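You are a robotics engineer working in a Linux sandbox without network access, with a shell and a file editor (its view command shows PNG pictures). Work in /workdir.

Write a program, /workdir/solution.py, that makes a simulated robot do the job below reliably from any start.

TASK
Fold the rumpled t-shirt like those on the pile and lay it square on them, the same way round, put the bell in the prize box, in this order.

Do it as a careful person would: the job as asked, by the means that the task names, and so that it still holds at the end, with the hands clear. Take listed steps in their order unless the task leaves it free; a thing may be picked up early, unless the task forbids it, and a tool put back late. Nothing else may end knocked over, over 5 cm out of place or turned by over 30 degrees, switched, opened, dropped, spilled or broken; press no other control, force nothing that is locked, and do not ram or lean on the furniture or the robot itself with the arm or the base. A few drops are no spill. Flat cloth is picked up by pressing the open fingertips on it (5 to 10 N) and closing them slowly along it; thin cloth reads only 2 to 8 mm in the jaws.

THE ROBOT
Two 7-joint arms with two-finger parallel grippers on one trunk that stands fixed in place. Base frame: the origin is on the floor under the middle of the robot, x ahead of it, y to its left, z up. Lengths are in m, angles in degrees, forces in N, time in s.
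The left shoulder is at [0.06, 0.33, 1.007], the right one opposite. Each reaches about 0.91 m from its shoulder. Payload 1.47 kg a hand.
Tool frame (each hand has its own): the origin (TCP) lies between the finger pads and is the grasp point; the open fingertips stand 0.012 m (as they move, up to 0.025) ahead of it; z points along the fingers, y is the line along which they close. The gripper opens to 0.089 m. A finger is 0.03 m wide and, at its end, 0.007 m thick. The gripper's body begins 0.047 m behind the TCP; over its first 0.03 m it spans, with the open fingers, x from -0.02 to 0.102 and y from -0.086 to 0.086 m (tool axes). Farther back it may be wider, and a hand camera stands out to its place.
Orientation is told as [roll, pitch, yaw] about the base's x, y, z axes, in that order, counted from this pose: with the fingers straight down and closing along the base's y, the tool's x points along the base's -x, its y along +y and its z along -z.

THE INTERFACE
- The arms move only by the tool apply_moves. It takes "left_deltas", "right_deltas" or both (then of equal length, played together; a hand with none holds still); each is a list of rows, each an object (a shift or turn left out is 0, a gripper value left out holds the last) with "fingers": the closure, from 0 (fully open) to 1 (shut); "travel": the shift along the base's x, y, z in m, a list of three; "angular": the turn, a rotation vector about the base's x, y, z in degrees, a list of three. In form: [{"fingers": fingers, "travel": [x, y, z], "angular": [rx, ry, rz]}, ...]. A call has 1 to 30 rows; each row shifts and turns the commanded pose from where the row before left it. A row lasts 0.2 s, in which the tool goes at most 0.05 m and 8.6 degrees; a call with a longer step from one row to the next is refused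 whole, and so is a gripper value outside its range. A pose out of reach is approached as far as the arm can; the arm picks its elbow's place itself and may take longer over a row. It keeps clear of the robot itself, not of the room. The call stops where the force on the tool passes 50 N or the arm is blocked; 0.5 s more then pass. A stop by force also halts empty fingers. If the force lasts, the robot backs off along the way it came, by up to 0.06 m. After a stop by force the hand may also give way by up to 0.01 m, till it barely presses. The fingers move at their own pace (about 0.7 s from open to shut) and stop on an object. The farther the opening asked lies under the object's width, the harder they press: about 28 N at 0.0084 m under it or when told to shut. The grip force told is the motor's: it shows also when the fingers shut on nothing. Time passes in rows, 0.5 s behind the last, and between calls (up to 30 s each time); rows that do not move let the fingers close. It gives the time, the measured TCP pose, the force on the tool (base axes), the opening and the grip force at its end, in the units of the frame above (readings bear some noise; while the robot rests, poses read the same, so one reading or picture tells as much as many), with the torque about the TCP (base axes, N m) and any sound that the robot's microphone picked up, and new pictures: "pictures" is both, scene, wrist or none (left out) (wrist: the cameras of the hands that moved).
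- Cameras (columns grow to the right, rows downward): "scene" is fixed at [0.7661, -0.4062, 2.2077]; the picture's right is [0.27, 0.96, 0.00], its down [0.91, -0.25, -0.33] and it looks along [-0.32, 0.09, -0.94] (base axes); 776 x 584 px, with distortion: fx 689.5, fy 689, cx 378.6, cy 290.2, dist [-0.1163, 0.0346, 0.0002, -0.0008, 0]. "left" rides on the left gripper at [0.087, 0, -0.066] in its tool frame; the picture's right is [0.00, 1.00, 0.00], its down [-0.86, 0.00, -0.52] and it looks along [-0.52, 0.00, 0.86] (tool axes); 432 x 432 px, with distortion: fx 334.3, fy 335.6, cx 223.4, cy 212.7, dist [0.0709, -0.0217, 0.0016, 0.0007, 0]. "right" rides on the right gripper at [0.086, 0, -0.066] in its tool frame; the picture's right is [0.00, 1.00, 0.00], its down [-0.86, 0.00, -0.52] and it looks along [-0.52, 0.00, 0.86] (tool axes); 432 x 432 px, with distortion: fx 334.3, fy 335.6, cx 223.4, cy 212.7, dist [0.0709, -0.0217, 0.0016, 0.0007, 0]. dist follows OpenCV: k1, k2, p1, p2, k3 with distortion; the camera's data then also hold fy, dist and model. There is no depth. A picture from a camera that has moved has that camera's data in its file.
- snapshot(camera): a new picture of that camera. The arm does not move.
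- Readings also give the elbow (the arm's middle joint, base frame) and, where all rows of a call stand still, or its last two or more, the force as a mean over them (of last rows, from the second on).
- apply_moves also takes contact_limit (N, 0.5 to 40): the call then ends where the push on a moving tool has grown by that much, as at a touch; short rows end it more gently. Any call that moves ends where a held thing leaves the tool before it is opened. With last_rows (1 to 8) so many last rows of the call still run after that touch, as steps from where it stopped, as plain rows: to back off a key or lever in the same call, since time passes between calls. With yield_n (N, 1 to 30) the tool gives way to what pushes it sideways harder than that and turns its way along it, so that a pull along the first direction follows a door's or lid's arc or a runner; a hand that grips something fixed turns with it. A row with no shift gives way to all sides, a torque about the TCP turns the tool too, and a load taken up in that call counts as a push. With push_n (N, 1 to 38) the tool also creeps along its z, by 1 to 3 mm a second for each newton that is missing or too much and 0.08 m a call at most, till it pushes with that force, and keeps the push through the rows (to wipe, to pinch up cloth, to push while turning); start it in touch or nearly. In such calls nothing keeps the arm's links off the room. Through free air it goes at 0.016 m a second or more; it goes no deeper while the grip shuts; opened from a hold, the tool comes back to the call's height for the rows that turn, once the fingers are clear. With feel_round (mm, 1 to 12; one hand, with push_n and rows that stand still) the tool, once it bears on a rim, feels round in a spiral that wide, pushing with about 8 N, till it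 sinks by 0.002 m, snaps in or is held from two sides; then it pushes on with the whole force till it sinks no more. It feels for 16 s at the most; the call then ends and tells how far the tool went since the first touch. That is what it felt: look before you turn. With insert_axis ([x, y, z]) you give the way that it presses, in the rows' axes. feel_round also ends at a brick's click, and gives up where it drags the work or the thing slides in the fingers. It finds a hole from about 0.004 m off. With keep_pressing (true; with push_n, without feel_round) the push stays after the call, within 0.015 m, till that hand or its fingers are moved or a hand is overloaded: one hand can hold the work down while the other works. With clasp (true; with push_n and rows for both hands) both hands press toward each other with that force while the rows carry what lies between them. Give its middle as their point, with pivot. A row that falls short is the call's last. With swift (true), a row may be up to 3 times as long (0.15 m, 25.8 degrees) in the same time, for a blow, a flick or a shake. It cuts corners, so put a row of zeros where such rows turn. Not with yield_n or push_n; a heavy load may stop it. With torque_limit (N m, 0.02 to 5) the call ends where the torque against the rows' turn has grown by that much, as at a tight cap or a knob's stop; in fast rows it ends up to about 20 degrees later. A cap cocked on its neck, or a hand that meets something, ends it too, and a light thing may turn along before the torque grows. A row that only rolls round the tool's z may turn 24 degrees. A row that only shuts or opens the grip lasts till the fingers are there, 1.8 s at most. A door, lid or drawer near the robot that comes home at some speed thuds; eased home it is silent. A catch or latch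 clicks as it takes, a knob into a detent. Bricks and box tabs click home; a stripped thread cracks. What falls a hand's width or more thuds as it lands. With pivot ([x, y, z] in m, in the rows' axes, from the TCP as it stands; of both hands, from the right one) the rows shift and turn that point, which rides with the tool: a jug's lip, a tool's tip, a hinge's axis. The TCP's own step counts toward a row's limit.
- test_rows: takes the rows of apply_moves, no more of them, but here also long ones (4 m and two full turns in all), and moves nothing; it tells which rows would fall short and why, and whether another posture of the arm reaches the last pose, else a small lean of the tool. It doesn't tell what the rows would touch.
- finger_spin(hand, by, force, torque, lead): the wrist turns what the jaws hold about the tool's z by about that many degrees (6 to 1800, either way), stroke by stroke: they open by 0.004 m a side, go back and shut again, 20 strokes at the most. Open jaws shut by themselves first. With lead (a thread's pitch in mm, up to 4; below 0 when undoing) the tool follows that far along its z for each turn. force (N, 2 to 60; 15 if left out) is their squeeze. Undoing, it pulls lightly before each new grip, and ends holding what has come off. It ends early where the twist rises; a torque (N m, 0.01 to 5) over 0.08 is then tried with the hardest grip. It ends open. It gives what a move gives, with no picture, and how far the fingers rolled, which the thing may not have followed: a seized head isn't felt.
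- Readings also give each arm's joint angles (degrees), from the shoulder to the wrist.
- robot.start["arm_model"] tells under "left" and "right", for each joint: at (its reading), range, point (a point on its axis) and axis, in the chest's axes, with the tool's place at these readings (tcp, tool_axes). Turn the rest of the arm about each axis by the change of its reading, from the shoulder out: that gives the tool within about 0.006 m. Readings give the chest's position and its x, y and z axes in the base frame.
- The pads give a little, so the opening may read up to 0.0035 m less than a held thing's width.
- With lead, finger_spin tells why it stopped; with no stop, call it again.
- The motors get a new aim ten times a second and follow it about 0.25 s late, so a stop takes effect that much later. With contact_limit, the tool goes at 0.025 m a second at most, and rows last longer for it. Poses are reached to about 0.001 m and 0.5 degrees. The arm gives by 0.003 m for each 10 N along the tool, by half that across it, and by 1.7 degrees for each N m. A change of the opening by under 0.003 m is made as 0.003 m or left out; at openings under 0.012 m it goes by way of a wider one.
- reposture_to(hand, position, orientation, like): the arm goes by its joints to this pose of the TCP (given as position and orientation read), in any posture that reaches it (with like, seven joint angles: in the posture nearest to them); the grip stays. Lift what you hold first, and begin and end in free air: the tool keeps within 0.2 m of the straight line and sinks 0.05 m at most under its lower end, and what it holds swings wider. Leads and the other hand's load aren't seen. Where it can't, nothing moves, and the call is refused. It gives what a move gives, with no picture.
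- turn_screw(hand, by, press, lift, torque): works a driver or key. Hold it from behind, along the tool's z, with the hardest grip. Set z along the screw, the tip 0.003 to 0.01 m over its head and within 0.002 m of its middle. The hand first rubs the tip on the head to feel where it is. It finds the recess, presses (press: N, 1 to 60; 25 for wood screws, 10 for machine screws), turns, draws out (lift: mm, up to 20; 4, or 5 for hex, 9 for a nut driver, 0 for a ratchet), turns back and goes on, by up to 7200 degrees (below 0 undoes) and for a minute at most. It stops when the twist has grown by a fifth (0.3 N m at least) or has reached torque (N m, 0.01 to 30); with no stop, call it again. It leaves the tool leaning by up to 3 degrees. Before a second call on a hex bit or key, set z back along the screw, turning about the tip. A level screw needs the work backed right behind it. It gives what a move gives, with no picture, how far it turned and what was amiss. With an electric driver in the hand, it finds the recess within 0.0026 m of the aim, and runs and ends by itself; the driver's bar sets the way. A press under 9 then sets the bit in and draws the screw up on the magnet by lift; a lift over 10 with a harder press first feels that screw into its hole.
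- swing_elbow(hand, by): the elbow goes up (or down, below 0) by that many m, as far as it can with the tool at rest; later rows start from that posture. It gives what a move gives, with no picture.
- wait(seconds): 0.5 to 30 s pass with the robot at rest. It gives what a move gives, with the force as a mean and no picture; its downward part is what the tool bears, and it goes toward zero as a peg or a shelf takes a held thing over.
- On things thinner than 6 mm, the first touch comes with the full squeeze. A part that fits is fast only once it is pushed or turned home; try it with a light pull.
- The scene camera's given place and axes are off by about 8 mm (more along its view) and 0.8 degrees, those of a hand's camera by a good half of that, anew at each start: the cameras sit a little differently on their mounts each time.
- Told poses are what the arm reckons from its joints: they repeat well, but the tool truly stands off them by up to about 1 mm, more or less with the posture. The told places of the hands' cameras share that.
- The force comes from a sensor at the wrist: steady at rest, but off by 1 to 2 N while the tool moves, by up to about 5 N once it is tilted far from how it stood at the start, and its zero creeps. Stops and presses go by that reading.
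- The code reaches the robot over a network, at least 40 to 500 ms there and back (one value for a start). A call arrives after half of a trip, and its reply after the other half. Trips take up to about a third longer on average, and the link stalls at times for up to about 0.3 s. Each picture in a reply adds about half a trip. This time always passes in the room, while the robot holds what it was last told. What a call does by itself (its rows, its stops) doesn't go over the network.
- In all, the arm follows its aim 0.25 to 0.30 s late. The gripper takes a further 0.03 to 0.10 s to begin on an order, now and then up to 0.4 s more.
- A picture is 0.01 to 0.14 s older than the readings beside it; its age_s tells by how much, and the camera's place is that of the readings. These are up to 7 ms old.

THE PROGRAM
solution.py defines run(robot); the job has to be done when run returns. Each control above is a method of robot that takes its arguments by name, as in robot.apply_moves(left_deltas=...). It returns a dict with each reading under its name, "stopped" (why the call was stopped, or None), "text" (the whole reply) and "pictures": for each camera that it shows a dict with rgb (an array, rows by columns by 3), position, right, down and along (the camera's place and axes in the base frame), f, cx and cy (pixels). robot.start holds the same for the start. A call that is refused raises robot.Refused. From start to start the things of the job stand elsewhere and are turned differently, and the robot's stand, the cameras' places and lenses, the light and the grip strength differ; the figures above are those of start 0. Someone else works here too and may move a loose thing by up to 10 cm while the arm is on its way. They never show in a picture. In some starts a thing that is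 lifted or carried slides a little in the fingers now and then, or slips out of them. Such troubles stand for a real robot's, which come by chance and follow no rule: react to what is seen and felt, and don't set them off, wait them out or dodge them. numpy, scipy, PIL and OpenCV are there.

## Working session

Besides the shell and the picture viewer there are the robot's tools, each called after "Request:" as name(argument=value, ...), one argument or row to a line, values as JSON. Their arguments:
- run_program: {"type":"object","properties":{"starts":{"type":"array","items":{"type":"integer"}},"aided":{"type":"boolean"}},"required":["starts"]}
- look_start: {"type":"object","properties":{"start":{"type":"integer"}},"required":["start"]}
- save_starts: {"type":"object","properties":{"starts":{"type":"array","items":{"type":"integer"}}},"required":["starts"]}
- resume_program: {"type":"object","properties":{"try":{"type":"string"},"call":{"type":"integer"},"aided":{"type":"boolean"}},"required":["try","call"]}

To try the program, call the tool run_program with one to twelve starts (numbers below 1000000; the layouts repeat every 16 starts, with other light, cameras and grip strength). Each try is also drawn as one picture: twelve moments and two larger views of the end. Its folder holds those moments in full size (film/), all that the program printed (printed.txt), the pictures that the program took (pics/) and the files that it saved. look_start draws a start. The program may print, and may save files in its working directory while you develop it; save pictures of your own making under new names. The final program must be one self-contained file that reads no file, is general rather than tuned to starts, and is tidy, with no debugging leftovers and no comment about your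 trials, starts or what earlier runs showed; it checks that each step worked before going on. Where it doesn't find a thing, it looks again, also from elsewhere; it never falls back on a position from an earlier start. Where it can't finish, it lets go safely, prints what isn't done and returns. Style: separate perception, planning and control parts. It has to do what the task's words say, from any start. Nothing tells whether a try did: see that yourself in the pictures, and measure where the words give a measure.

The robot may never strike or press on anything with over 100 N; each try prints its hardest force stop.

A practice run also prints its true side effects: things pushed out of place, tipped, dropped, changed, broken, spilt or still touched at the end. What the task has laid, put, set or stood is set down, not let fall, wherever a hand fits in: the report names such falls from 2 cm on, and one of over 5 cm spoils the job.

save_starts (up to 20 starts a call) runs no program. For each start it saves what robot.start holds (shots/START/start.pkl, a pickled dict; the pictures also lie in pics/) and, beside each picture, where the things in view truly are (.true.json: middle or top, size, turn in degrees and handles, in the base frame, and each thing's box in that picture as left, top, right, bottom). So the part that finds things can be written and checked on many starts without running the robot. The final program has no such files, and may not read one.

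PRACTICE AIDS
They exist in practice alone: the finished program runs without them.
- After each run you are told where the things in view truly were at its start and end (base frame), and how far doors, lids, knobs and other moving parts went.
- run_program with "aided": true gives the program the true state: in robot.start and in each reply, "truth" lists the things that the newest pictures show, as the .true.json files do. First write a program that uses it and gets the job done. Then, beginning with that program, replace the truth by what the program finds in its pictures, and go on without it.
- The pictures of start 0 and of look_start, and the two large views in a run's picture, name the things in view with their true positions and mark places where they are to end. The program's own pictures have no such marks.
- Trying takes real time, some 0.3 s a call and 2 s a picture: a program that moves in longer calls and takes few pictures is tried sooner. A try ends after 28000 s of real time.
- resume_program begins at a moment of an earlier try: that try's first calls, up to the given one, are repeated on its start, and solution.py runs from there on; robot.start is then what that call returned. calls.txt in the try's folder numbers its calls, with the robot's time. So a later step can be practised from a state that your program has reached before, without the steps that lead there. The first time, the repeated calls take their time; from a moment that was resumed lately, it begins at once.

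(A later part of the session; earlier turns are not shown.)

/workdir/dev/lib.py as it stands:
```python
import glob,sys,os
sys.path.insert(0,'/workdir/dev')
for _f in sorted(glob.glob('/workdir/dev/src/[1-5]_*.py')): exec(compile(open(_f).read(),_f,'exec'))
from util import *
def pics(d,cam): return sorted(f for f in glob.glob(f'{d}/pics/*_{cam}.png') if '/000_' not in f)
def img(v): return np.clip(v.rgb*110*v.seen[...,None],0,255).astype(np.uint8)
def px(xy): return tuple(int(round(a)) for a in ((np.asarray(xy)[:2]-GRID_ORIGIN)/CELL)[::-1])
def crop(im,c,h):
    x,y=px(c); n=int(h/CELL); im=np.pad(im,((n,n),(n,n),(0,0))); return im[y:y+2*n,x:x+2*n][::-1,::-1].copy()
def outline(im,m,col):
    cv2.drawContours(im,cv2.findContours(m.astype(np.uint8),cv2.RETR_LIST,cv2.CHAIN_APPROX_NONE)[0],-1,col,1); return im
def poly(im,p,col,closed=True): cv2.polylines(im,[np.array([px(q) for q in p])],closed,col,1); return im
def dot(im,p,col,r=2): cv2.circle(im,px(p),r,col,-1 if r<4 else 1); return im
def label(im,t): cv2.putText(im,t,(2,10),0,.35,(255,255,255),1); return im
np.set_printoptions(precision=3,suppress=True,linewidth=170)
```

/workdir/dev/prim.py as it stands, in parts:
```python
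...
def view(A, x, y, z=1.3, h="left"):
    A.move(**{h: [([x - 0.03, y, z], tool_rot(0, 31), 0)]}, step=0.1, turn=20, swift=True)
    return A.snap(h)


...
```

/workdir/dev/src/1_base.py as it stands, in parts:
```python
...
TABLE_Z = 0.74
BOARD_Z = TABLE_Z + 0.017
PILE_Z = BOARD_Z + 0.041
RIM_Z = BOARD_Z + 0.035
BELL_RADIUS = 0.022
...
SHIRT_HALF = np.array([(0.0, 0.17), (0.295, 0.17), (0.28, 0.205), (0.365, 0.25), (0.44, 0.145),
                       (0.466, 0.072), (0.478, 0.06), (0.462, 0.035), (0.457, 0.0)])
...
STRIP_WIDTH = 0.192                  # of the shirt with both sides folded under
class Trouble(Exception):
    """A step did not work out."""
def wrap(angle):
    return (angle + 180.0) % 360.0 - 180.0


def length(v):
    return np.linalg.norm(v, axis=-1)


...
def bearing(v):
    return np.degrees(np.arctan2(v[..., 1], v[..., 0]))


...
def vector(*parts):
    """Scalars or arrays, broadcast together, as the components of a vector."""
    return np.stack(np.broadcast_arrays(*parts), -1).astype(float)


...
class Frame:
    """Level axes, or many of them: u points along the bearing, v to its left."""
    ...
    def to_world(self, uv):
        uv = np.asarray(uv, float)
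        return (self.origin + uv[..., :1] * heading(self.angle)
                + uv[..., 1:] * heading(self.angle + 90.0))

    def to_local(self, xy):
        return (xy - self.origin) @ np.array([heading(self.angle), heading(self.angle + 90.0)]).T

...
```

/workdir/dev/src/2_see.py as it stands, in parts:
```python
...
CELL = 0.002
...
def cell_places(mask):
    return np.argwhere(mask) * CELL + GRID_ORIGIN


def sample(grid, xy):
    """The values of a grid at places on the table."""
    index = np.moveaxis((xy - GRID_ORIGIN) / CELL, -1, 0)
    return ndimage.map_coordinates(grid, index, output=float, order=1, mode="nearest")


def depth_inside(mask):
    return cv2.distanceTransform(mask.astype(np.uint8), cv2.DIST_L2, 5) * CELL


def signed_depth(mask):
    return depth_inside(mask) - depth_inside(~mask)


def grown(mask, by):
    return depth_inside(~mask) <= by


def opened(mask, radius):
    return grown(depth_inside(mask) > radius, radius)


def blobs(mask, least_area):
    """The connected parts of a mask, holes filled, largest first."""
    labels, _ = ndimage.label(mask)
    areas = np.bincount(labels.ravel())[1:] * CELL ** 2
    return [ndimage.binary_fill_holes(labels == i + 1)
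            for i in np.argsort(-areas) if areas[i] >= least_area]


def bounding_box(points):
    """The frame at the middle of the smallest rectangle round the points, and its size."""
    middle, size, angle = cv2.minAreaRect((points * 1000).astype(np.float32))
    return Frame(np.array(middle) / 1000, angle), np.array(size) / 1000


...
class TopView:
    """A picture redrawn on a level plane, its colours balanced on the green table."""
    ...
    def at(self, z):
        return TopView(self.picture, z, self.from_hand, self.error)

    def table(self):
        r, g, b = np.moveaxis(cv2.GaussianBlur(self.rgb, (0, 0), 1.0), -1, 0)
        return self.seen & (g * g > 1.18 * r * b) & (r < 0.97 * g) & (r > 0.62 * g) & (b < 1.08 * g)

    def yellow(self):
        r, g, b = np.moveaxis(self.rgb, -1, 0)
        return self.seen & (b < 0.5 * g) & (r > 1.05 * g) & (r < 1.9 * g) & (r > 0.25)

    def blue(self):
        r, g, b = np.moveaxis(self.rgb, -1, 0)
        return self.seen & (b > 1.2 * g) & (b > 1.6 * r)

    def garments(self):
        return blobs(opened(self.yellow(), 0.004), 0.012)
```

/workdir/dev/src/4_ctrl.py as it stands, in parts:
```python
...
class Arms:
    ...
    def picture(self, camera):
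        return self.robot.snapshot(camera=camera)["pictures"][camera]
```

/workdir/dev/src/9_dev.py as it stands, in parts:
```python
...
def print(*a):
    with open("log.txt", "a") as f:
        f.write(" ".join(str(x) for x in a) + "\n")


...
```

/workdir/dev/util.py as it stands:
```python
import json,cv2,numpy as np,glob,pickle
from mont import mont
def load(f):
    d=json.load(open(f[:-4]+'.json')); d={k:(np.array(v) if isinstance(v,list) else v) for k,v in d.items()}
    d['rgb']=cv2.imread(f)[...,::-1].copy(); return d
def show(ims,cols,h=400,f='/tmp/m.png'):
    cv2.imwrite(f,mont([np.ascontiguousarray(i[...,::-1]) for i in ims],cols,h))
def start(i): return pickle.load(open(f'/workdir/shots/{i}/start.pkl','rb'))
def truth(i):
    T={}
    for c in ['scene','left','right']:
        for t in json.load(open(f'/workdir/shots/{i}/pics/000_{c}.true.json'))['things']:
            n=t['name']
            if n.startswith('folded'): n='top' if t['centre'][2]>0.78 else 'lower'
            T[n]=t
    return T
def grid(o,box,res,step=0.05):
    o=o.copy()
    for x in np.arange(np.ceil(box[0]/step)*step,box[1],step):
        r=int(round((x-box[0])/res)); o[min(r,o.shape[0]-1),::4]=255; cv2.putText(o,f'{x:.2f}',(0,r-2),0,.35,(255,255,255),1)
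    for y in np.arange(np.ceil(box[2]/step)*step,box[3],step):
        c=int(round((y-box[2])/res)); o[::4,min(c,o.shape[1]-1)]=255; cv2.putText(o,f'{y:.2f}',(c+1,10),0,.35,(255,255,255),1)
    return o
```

View /tmp/m.png

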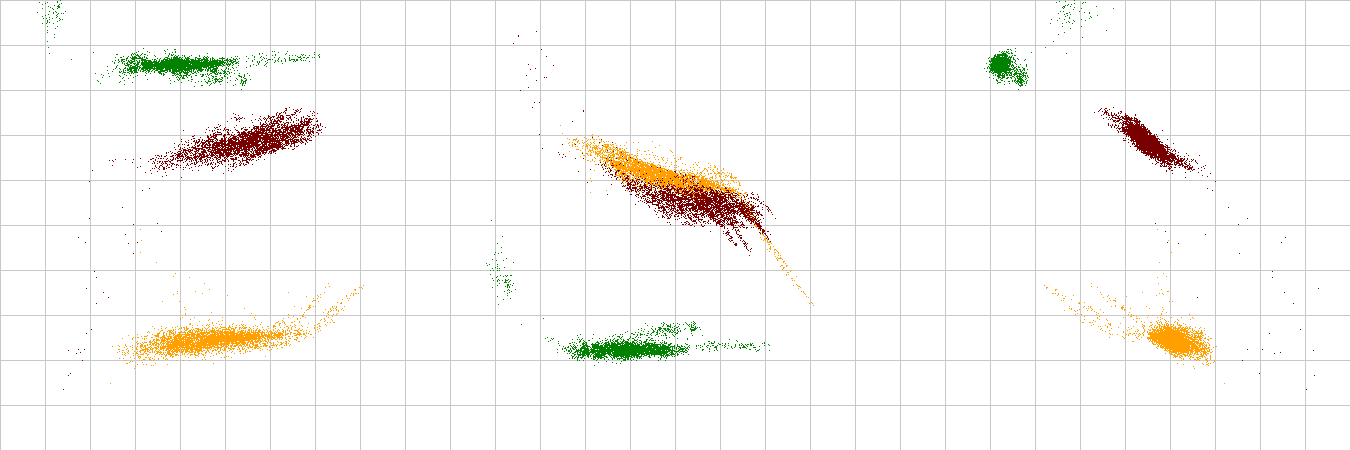

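```bash
cd /workdir/dev/src
python3 - <<'E'
s=open('2_see.py').read()
s=s.replace('''self.seen & (g * g > 1.18 * r * b) & (r < 0.97 * g) & (r > 0.62 * g) & (b < 1.08 * g)''','''self.seen & (g * g > 1.18 * r * b) & (r < 0.96 * g) & (r > 0.65 * g) & (b > 0.68 * g) & (g > 0.25)''')
s=s.replace('''self.seen & (b < 0.5 * g) & (r > 1.05 * g) & (r < 1.9 * g) & (r > 0.25)''','''self.seen & (b < 0.48 * g) & (r > 0.8 * g) & (r < 1.7 * g) & (r > 0.25)''')
s+='''
def camera_error(views, place):
    """How far a hand's camera is off, along its picture's right and down.

    The views look straight down from one point, turned against each other: the
    error turns with the camera, while the garment at the place stays put.
    """
    middles = [hull_places(garment_near(view, place)).mean(axis=0) for view in views]
    axes = [np.array([view.picture["right"][:2], view.picture["down"][:2]]).T for view in views]
    error = np.linalg.solve(axes[0] - axes[1], middles[0] - middles[1])
    return error if length(error) < 0.025 else np.zeros(2)


def hull_of(mask):
    hull = cv2.convexHull(cv2.findNonZero(mask.astype(np.uint8)))
    return cv2.fillConvexPoly(np.zeros(mask.shape, np.uint8), hull, 1) > 0


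def hull_places(mask):
    return cell_places(hull_of(mask))


def garment_near(view, place, within=0.15):
    found = [(length(cell_places(mask) - place).min(), i, mask) for i, mask in enumerate(view.garments())]
    if not found or min(found)[0] > within:
        raise Trouble("no shirt is in view where one was expected")
    return min(found)[2]


def ink_places(view, mask):
    """Where the print on a shirt's front shows."""
    _, g, b = np.moveaxis(view.rgb, -1, 0)
    inner = depth_inside(mask) > 0.012
    return cell_places(inner & (b / g > np.median((b / g)[mask]) + 0.14) & (b > 0.9 * np.median(b[mask])))


@dataclass
class Pile:
    """The folded shirts and their board; u points toward the collars."""
    frame: Frame
    size: np.ndarray
    board: Frame
    board_size: np.ndarray


def box_along(points, toward):
    """The bounding box, with u along whichever of its axes lies nearest to a bearing."""
    frame, size = bounding_box(points)
    quarters = int(round(wrap(toward - frame.angle) / 90))
    return Frame(frame.origin, wrap(frame.angle + 90 * quarters)), np.roll(size, quarters)


def find_pile(view, place):
    top = view.at(PILE_Z - 0.012)
    mask = hull_of(garment_near(top, place))
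    points, ink = cell_places(mask), ink_places(top, mask)
    if len(ink) < 50:
        raise Trouble("the print on the pile is not to be seen")
    low = view.at(BOARD_Z)
    labels, _ = ndimage.label(opened(low.seen & ~low.table(), 0.03))
    base = labels == np.bincount(labels[mask]).argmax()
    board, board_size = box_along(cell_places(base), bearing(points.mean(axis=0) - ink.mean(axis=0)))
    local = board.to_local(points)
    least, most = np.percentile(local, [0.5, 99.5], axis=0)
    return Pile(Frame(board.to_world((least + most) / 2), board.angle), most - least, board, board_size)

'''
open('2_see.py','w').write(s)
E
cat > /tmp/t.py <<'E'
exec(open('/workdir/dev/lib.py').read())
ims=[]
for d in sorted(glob.glob('/workdir/runs/013_*')):
    T=pickle.load(open(d+'/truth.pkl','rb')); b=T['t-shirt board']; B=np.array(b['centre'][:2])
    R=[TopView(load(f),PILE_Z) for f in pics(d,'right')[:2]]; e=camera_error(R,B)
    L=[TopView(load(f),PILE_Z) for f in pics(d,'left')[:2]]; el=camera_error(L,np.array(T['yellow t-shirt']['centre'][:2]))
    print(d[-2:],e,el,end=' ')
    for v in R[:1]:
        v=TopView(v.picture,PILE_Z-.012,True,e); p=find_pile(v,B)
        print('board',p.board.origin-B,round(p.board.angle-b['yaw']-90,1),p.board_size,'pile-top',p.frame.origin-B+[.006,.003],p.size,len(ink_places(v,hull_of(garment_near(v,B)))),end=' ')
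    l=TopView(L[0].picture,TABLE_Z+.005,True,el); c=np.array(T['yellow t-shirt']['corners'][2][:2]); 
    print('corner depth',[round(float(sample(signed_depth(garment_near(l,c)),np.array(k[:2])[None])[0]),4) for k in T['yellow t-shirt']['corners'][2:]])
    im=img(v); poly(im,p.frame.to_world(p.size/2*[[1,1],[1,-1],[-1,-1],[-1,1]]),(255,0,0)); poly(im,p.board.to_world(p.board_size/2*[[1,1],[1,-1],[-1,-1],[-1,1]]),(0,0,255))
    poly(im,Frame(B-[.006,.003],b['yaw']+91.5).to_world(np.array([.122,.1075])*[[1,1],[1,-1],[-1,-1],[-1,1]]),(255,255,255))
    ims.append(crop(im,B,.16))
show(ims,6,280)
E
python3 /tmp/t.py || rm /tmp/m.png
```

```text
16 [-0.001  0.   ] [ 0.001 -0.002] board [-0.003  0.001] 0.0 [0.253 0.24 ] pile-top [0.    0.002] [0.227 0.204] 835 corner depth [-0.002, 0.0]
17 [-0.005 -0.001] [ 0.003 -0.003] board [-0.002  0.001] 0.0 [0.252 0.238] pile-top [-0.     0.001] [0.228 0.204] 904 corner depth [-0.003, -0.002]
18 [-0.003  0.002] [-0.007  0.005] board [-0.001  0.001] -0.4 [0.256 0.244] pile-top [0.001 0.001] [0.231 0.208] 975 corner depth [-0.003, -0.002]
19 [-0.001  0.004] [-0.001 -0.003] board [-0.003  0.001] -0.2 [0.261 0.244] pile-top [0.001 0.001] [0.233 0.207] 975 corner depth [-0.003, -0.003]
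20 [ 0.004 -0.002] [-0.    -0.001] board [-0.001 -0.   ] 0.1 [0.255 0.243] pile-top [ 0.002 -0.   ] [0.229 0.206] 924 corner depth [0.002, 0.0]
23 [-0.001  0.002] [ 0.002 -0.008] board [-0.002  0.   ] 1.0 [0.252 0.242] pile-top [-0. -0.] [0.228 0.204] 918 corner depth [-0.004, -0.003]
24 [-0.006  0.002] [ 0.001 -0.   ] board [ 0.001 -0.003] 0.0 [0.258 0.242] pile-top [ 0.004 -0.001] [0.232 0.208] 599 corner depth [-0.007, -0.004]
27 [-0.005 -0.008] [-0.005 -0.004] board [-0.001 -0.002] -0.4 [0.256 0.243] pile-top [ 0.001 -0.001] [0.228 0.206] 955 corner depth [0.0012, -0.0042]
28 [-0.002 -0.001] [0.005 0.002] board [-0.001  0.001] 0.0 [0.252 0.242] pile-top [0.001 0.001] [0.228 0.204] 937 corner depth [-0.0024, 0.006]
29 [-0.005 -0.002] [-0.001 -0.   ] board [ 0.001 -0.   ] -0.8 [0.261 0.248] pile-top [ 0.004 -0.   ] [0.236 0.211] 1160 corner depth [-0.0, 0.002]
30 [-0.     0.001] [-0.002  0.002] board [-0.    -0.001] 0.3 [0.26  0.248] pile-top [ 0.002 -0.001] [0.234 0.21 ] 999 corner depth [-0.0024, 0.0027]
31 [-0.    -0.008] [-0.003  0.007] board [-0.001  0.   ] -0.3 [0.255 0.243] pile-top [0.001 0.   ] [0.23  0.207] 1047 corner depth [-0.006, -0.002]
```

View /tmp/m.png

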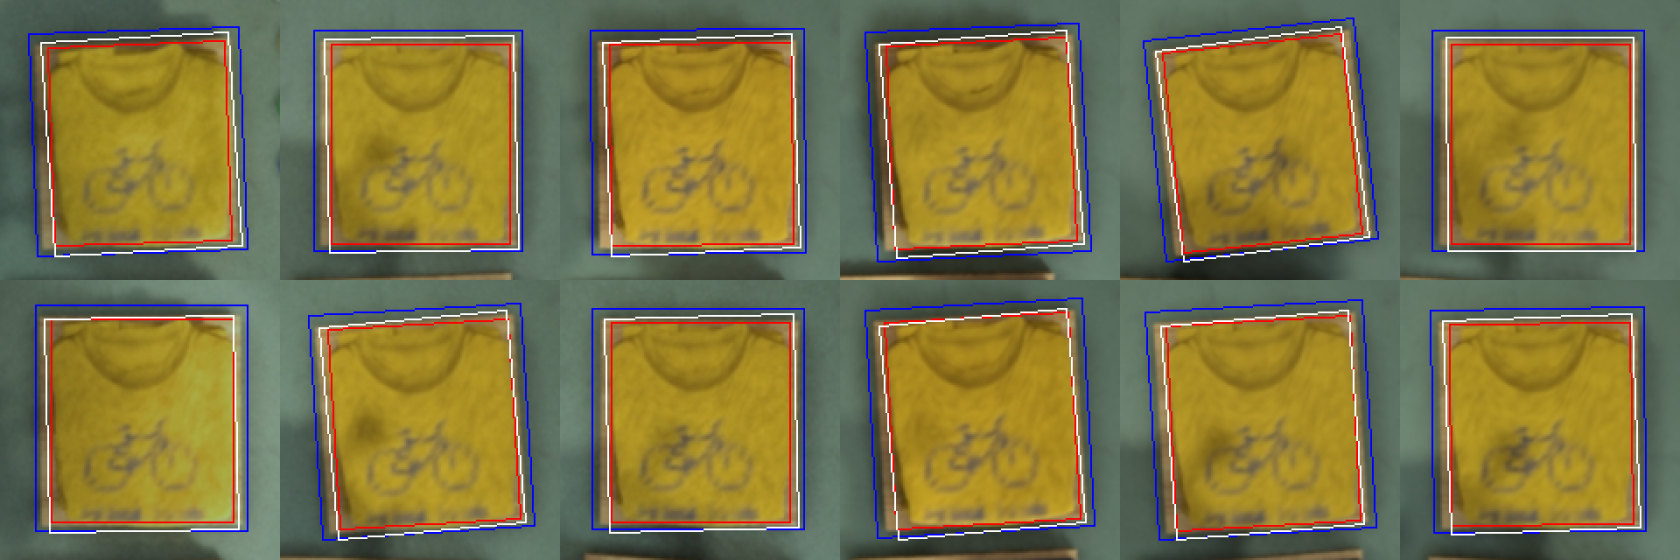

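```bash
cd /workdir/dev/src
python3 - <<'E'
s=open('2_see.py').read()
s=s.replace("least, most = np.percentile(local, [0.5, 99.5], axis=0)","least, most = local.min(axis=0), local.max(axis=0)")
s+='''
def pattern_points(folded, spacing=0.008):
    """Points that cover the flat shirt with the given sides (+1, -1) folded under."""
    outline = (np.r_[SHIRT_HALF, SHIRT_HALF[-2::-1] * [1, -1]] * 1000).astype(np.float32)
    grid = itertools.product(np.arange(spacing / 2, 0.5, spacing), np.arange(-31.5, 32) * spacing)
    return np.array([(u, v) for u, v in grid if all(side * v < STRIP_WIDTH / 2 for side in folded)
                     and cv2.pointPolygonTest(outline, (u * 1000, v * 1000), False) > 0]), spacing ** 2


class Shirt:
    """The loose shirt as it lies, and the flat pattern that fits it best.

    Its frame starts in the middle of the hem, with u toward the collar.
    """
    PRINT_MIDDLE = (0.31, 0.0)

    def __init__(self, view, mask):
        self.mask, self.points = mask, cell_places(mask)
        self.middle = self.points.mean(axis=0)
        self.whole = bool(view.seen[grown(mask, 0.006)].all())
        self.depth, self.ink = signed_depth(mask), ink_places(view, mask)
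        self.match, self.folded, self.frame = max(map(self.fit, [(), (1,), (-1,), (1, -1)]), key=lambda f: f[0])
        self.local = self.frame.to_local(self.points)
        on_chest = length(self.frame.to_local(self.ink) - self.PRINT_MIDDLE) < 0.09
        self.face_up = on_chest.sum() > 150

    def fit(self, folded):
        pattern, point_area = pattern_points(folded)
        centre = pattern.mean(axis=0)
        both = len(pattern) * point_area + len(self.points) * CELL ** 2

        def frame_of(guess):
            return Frame(Frame(self.middle + guess[:2] / 200, guess[2]).to_world(-centre), guess[2])

        def overlap(guess):
            inside = np.clip(sample(self.depth, frame_of(guess).to_world(pattern)) / 0.012 + 0.5, 0, 1)
            return inside.sum() * point_area / (both - inside.sum() * point_area)

        def print_off(guess):
            if len(self.ink) < 150:
                return 0.0
            return length(frame_of(guess).to_world(self.PRINT_MIDDLE) - np.median(self.ink, axis=0))

        first = max(vector(0, 0, np.arange(-180, 180, 6)), key=lambda g: overlap(g) - 0.5 * print_off(g))
        best = optimize.minimize(lambda g: -overlap(g), first, method="Nelder-Mead",
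                                 options={"initial_simplex": first + 2 * np.eye(4, 3), "xatol": 0.1})
        return -best.fun, folded, frame_of(best.x)

    def ends_at(self, v):
        """The u of the hem and of the top edge on a line along the shirt."""
        u = self.local[np.abs(self.local[:, 1] - v) < 0.003, 0]
        return (u.min(), u.max()) if len(u) else (0.0, 0.0)

    def side_line(self, side, first, last):
        """The v of a side's edge as a linear function of u, fitted between two heights."""
        heights = np.linspace(first, last, 20)
        edge = [side * (side * self.local[np.abs(self.local[:, 0] - u) < 0.003, 1]).max(initial=0)
                for u in heights]
        return np.poly1d(np.polyfit(heights, edge, 1))

    def collar_v(self):
        """The middle of the collar, from the notch that it makes in the top edge."""
        across = np.linspace(-0.078, 0.078, 40)
        notch = np.interp(np.abs(across), SHIRT_HALF[:3:-1, 1], SHIRT_HALF[:3:-1, 0])
        places = np.arange(-0.11, 0.11, 0.002)
        top = [self.ends_at(v)[1] for v in places]

        def misfit(shift):
            rest = np.interp(across + shift, places, top) - notch
            return np.abs(rest - np.polyval(np.polyfit(across, rest, 1), across)).mean()

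        return min(np.arange(-0.03, 0.0301, 0.001), key=misfit)

    def corners(self):
        """The three points of the outline that span the largest triangle, and the two farthest apart."""
        hull = cv2.convexHull((self.points * 1000).astype(np.float32))[:, 0] / 1000
        triples = np.array(list(itertools.combinations(hull, 3)), float)
        pairs = np.array(list(itertools.combinations(hull, 2)), float)
        return (triples[np.abs(np.linalg.det(triples[:, 1:] - triples[:, :1])).argmax()],
                pairs[length(pairs[:, 0] - pairs[:, 1]).argmax()])

    def loose_end(self):
        """The point that sticks out farthest from the bulk of the cloth."""
        bulk = opened(self.mask, min(0.05, 0.8 * self.depth.max()))
        return self.points[depth_inside(~bulk)[self.mask].argmax()]

    def bite(self, tip, size):
        """The middle of the cloth within some distance of a tip."""
        return self.points[length(self.points - tip) < size].mean(axis=0)


def disc_mean(mask, inner, outer):
    radius = length(np.moveaxis(np.indices((41, 41)) - 20, 0, -1)) * CELL
    kernel = np.clip((outer - radius) / CELL + 0.5, 0, 1) * (radius >= inner)
    return cv2.filter2D(mask.astype(np.float32), -1, (kernel / kernel.sum()).astype(np.float32))


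def bell_colours(view):
    """Masks of the brass dome's colour, and of that or the black underside's."""
    r, g, b = np.moveaxis(view.rgb, -1, 0)
    brass = view.seen & (b < 0.56 * g) & (r > 0.9 * g) & (r < 2.0 * g)
    return brass, brass | view.seen & (g < 0.5) & (r > 0.88 * g) & (r < 1.6 * g)


def find_bell(view, region):
    """The middle of the round brass or black spot of the bell's size, or None."""
    scores = [disc_mean(mask, 0, BELL_RADIUS) - disc_mean(mask | ~view.seen, BELL_RADIUS, 0.032)
              for mask in bell_colours(view)]
    score = np.maximum(scores[0], scores[1] - 0.1) * region
    if score.max() < 0.45:
        return None
    labels, _ = ndimage.label(score > score.max() - 0.08)
    return cell_places(labels == labels.flat[score.argmax()]).mean(axis=0)


def find_box(view):
    """The frame and size of the blue prize box, with u along its length, or None."""
    for mask in blobs(opened(view.blue(), 0.003), 0.005):
        frame, size = bounding_box(cell_places(mask))
        if 0.08 < size.min() and size.max() < 0.19:
            return Frame(frame.origin, frame.angle + 90 * size.argmax()), np.sort(size)[::-1]
    return None

'''
open('2_see.py','w').write(s)
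E
cat > /tmp/t.py <<'E'
exec(open('/workdir/dev/lib.py').read())
import time
ims=[]
for d in sorted(glob.glob('/workdir/runs/013_*')):
    T=pickle.load(open(d+'/truth.pkl','rb')); b=T['t-shirt board']; B=np.array(b['centre'][:2])
    R=[TopView(load(f),PILE_Z) for f in pics(d,'right')[:2]]; e=camera_error(R,B)
    c=np.array(T['bell']['centre']); print(d[-2:],end=' ')
    for f in pics(d,'scene')+pics(d,'right')[2:]:
        v=TopView(load(f),c[2],'scene' not in f,e*('scene' not in f)); p=find_bell(v,1)
        s=[(disc_mean(mask, 0, BELL_RADIUS) - disc_mean(mask | ~v.seen, BELL_RADIUS, 0.032)) for mask in bell_colours(v)]
        s=np.maximum(s[0],s[1]-.1); x,y=px(c); a=s.max(); s[y-20:y+20,x-20:x+20]=0
        print(None if p is None else p-c[:2],round(float(a),2),round(float(s.max()),2),end=' | ')
    im=img(v); outline(im,bell_colours(v)[0],(255,0,0)); ims.append(crop(dot(im,p,(255,255,255),11),c,.06))
    v=TopView(load(pics(d,'right')[2]),RIM_Z,True,e); f,s=find_box(v); print(f.origin-T['prize box']['centre'][:2],round(wrap(2*(f.angle-T['prize box']['yaw']))/2),s, find_box(TopView(load(pics(d,'scene')[0]),RIM_Z,False)) is not None)
for f in ['013_start19/pics/007_left','004_start3/pics/031_left','006_start3/pics/052_left','005_start3/pics/052_left','007_start3/pics/072_left','008_start3/pics/084_left']:
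    v=TopView(load(f'/workdir/runs/{f}.png'),TABLE_Z+.008); t=time.time(); S=Shirt(v,v.garments()[0])
    print(f,round(S.match,3),S.folded,S.frame,S.face_up,len(S.ink),S.whole,round(S.collar_v(),3),np.array(S.ends_at(.06)),np.array(S.ends_at(.085)),S.frame.to_local(S.ink).mean(0),round(time.time()-t,2))
    im=img(v); poly(im,S.frame.to_world(np.r_[SHIRT_HALF, SHIRT_HALF[-2::-1] * [1, -1]]),(255,255,255)); poly(im,S.corners()[0],(0,0,255)); dot(im,S.bite(S.loose_end(),.04),(255,0,0)); dot(im,S.frame.to_world([.46,S.collar_v()]),(255,0,255))
    ims.append(crop(im,S.middle,.32))
show(ims,6,300)
E
python3 /tmp/t.py || rm /tmp/m.png
```

```text
16 [-0.005 -0.006] 0.77 0.49 | [-0.002 -0.003] 0.79 0.44 | [-0.006  0.001] 0.75 0.33 | [-0.002  0.004] 0 [0.13  0.103] True
17 [-0.008 -0.011] 0.77 0.5 | [-0.002 -0.004] 0.83 0.47 | [-0.004 -0.002] 0.77 0.39 | [0.003 0.004] -2 [0.128 0.11 ] True
18 [ 0.008 -0.018] 0.75 0.56 | [ 0.006 -0.005] 0.83 0.46 | [ 0.006 -0.005] 0.83 0.34 | [0.    0.001] -1 [0.134 0.107] True
19 [ 0.021 -0.006] 0.77 0.47 | [ 0.006 -0.004] 0.73 0.48 | [ 0.005 -0.003] 0.8 0.4 | [0.003 0.022] 89 [0.112 0.09 ] True
20 [ 0.004 -0.013] 0.77 0.63 | [0.004 0.003] 0.83 0.42 | [0.004 0.005] 0.79 0.32 | [0.    0.002] 0 [0.135 0.106] True
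23 [ 0.009 -0.029] 0.8 0.5 | [-0.002 -0.007] 0.84 0.45 | [ 0.001 -0.004] 0.78 0.37 | [ 0.002 -0.   ] 0 [0.132 0.106] True
24 [ 0.005 -0.008] 0.72 0.5 | [ 0.001 -0.002] 0.79 0.43 | [ 0.004 -0.   ] 0.76 0.34 | [-0.001 -0.005] 0 [0.134 0.11 ] True
27 [0.004 0.009] 0.76 0.5 | [ 0.002 -0.001] 0.81 0.4 | [-0.    -0.002] 0.76 0.36 | [0.003 0.017] -90 [0.111 0.101] True
28 [-0.014 -0.   ] 0.71 0.5 | [-0.003 -0.001] 0.82 0.46 | [-0.003  0.   ] 0.79 0.37 | [0.002 0.016] 1 [0.109 0.108] True
29 [0.005 0.008] 0.71 0.49 | [0.002 0.005] 0.83 0.47 | [0.004 0.004] 0.86 0.37 | [-0.001 -0.001] 0 [0.137 0.11 ] True
30 [-0.005  0.011] 0.72 0.5 | [0.002 0.004] 0.81 0.47 | [0.007 0.003] 0.82 0.36 | [-0.    -0.004] 0 [0.139 0.11 ] True
31 [-0.014 -0.01 ] 0.75 0.48 | [ 0.001 -0.002] 0.8 0.47 | [-0.    -0.007] 0.78 0.31 | [0.001 0.018] -89 [0.108 0.104] True
013_start19/pics/007_left 0.316 (1, -1) Frame(origin=array([0.439, 0.129]), angle=np.float64(54.63645633056089)) False 15 True 0.008 [0.17  0.311] [0.246 0.285] [ 0.259 -0.044] 0.21
004_start3/pics/031_left 0.73 (1,) Frame(origin=array([0.734, 0.349]), angle=np.float64(-88.33089766288086)) True 1175 True -0.026 [0.003 0.493] [0.006 0.522] [ 0.208 -0.025] 0.27
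006_start3/pics/052_left 0.863 () Frame(origin=array([ 0.414, -0.173]), angle=np.float64(79.65978652263377)) True 1278 False 0.01 [0.007 0.461] [0.008 0.446] [0.294 0.013] 0.28
005_start3/pics/052_left 0.875 () Frame(origin=array([ 0.616, -0.174]), angle=np.float64(96.78903537464207)) False 0 True 0.025 [0.025 0.451] [0.024 0.459] [nan nan] 0.24
007_start3/pics/072_left 0.929 (-1,) Frame(origin=array([ 0.576, -0.167]), angle=np.float64(89.43229510821422)) True 1457 False -0.001 [-0.003  0.479] [-0.004  0.464] [0.297 0.003] 0.24
008_start3/pics/084_left 0.937 (1, -1) Frame(origin=array([ 0.577, -0.168]), angle=np.float64(89.79103475832474)) True 1300 True -0.008 [-0.01   0.478] [-0.008  0.468] [ 0.299 -0.001] 0.17/tmp/t.py:17: RuntimeWarning: Mean of empty slice.
  print(f,round(S.match,3),S.folded,S.frame,S.face_up,len(S.ink),S.whole,round(S.collar_v(),3),np.array(S.ends_at(.06)),np.array(S.ends_at(.085)),S.frame.to_local(S.ink).mean(0),round(time.time()-t,2))
numpy/_core/_methods.py:136: RuntimeWarning: invalid value encountered in divide
  ret = um.true_divide(
```

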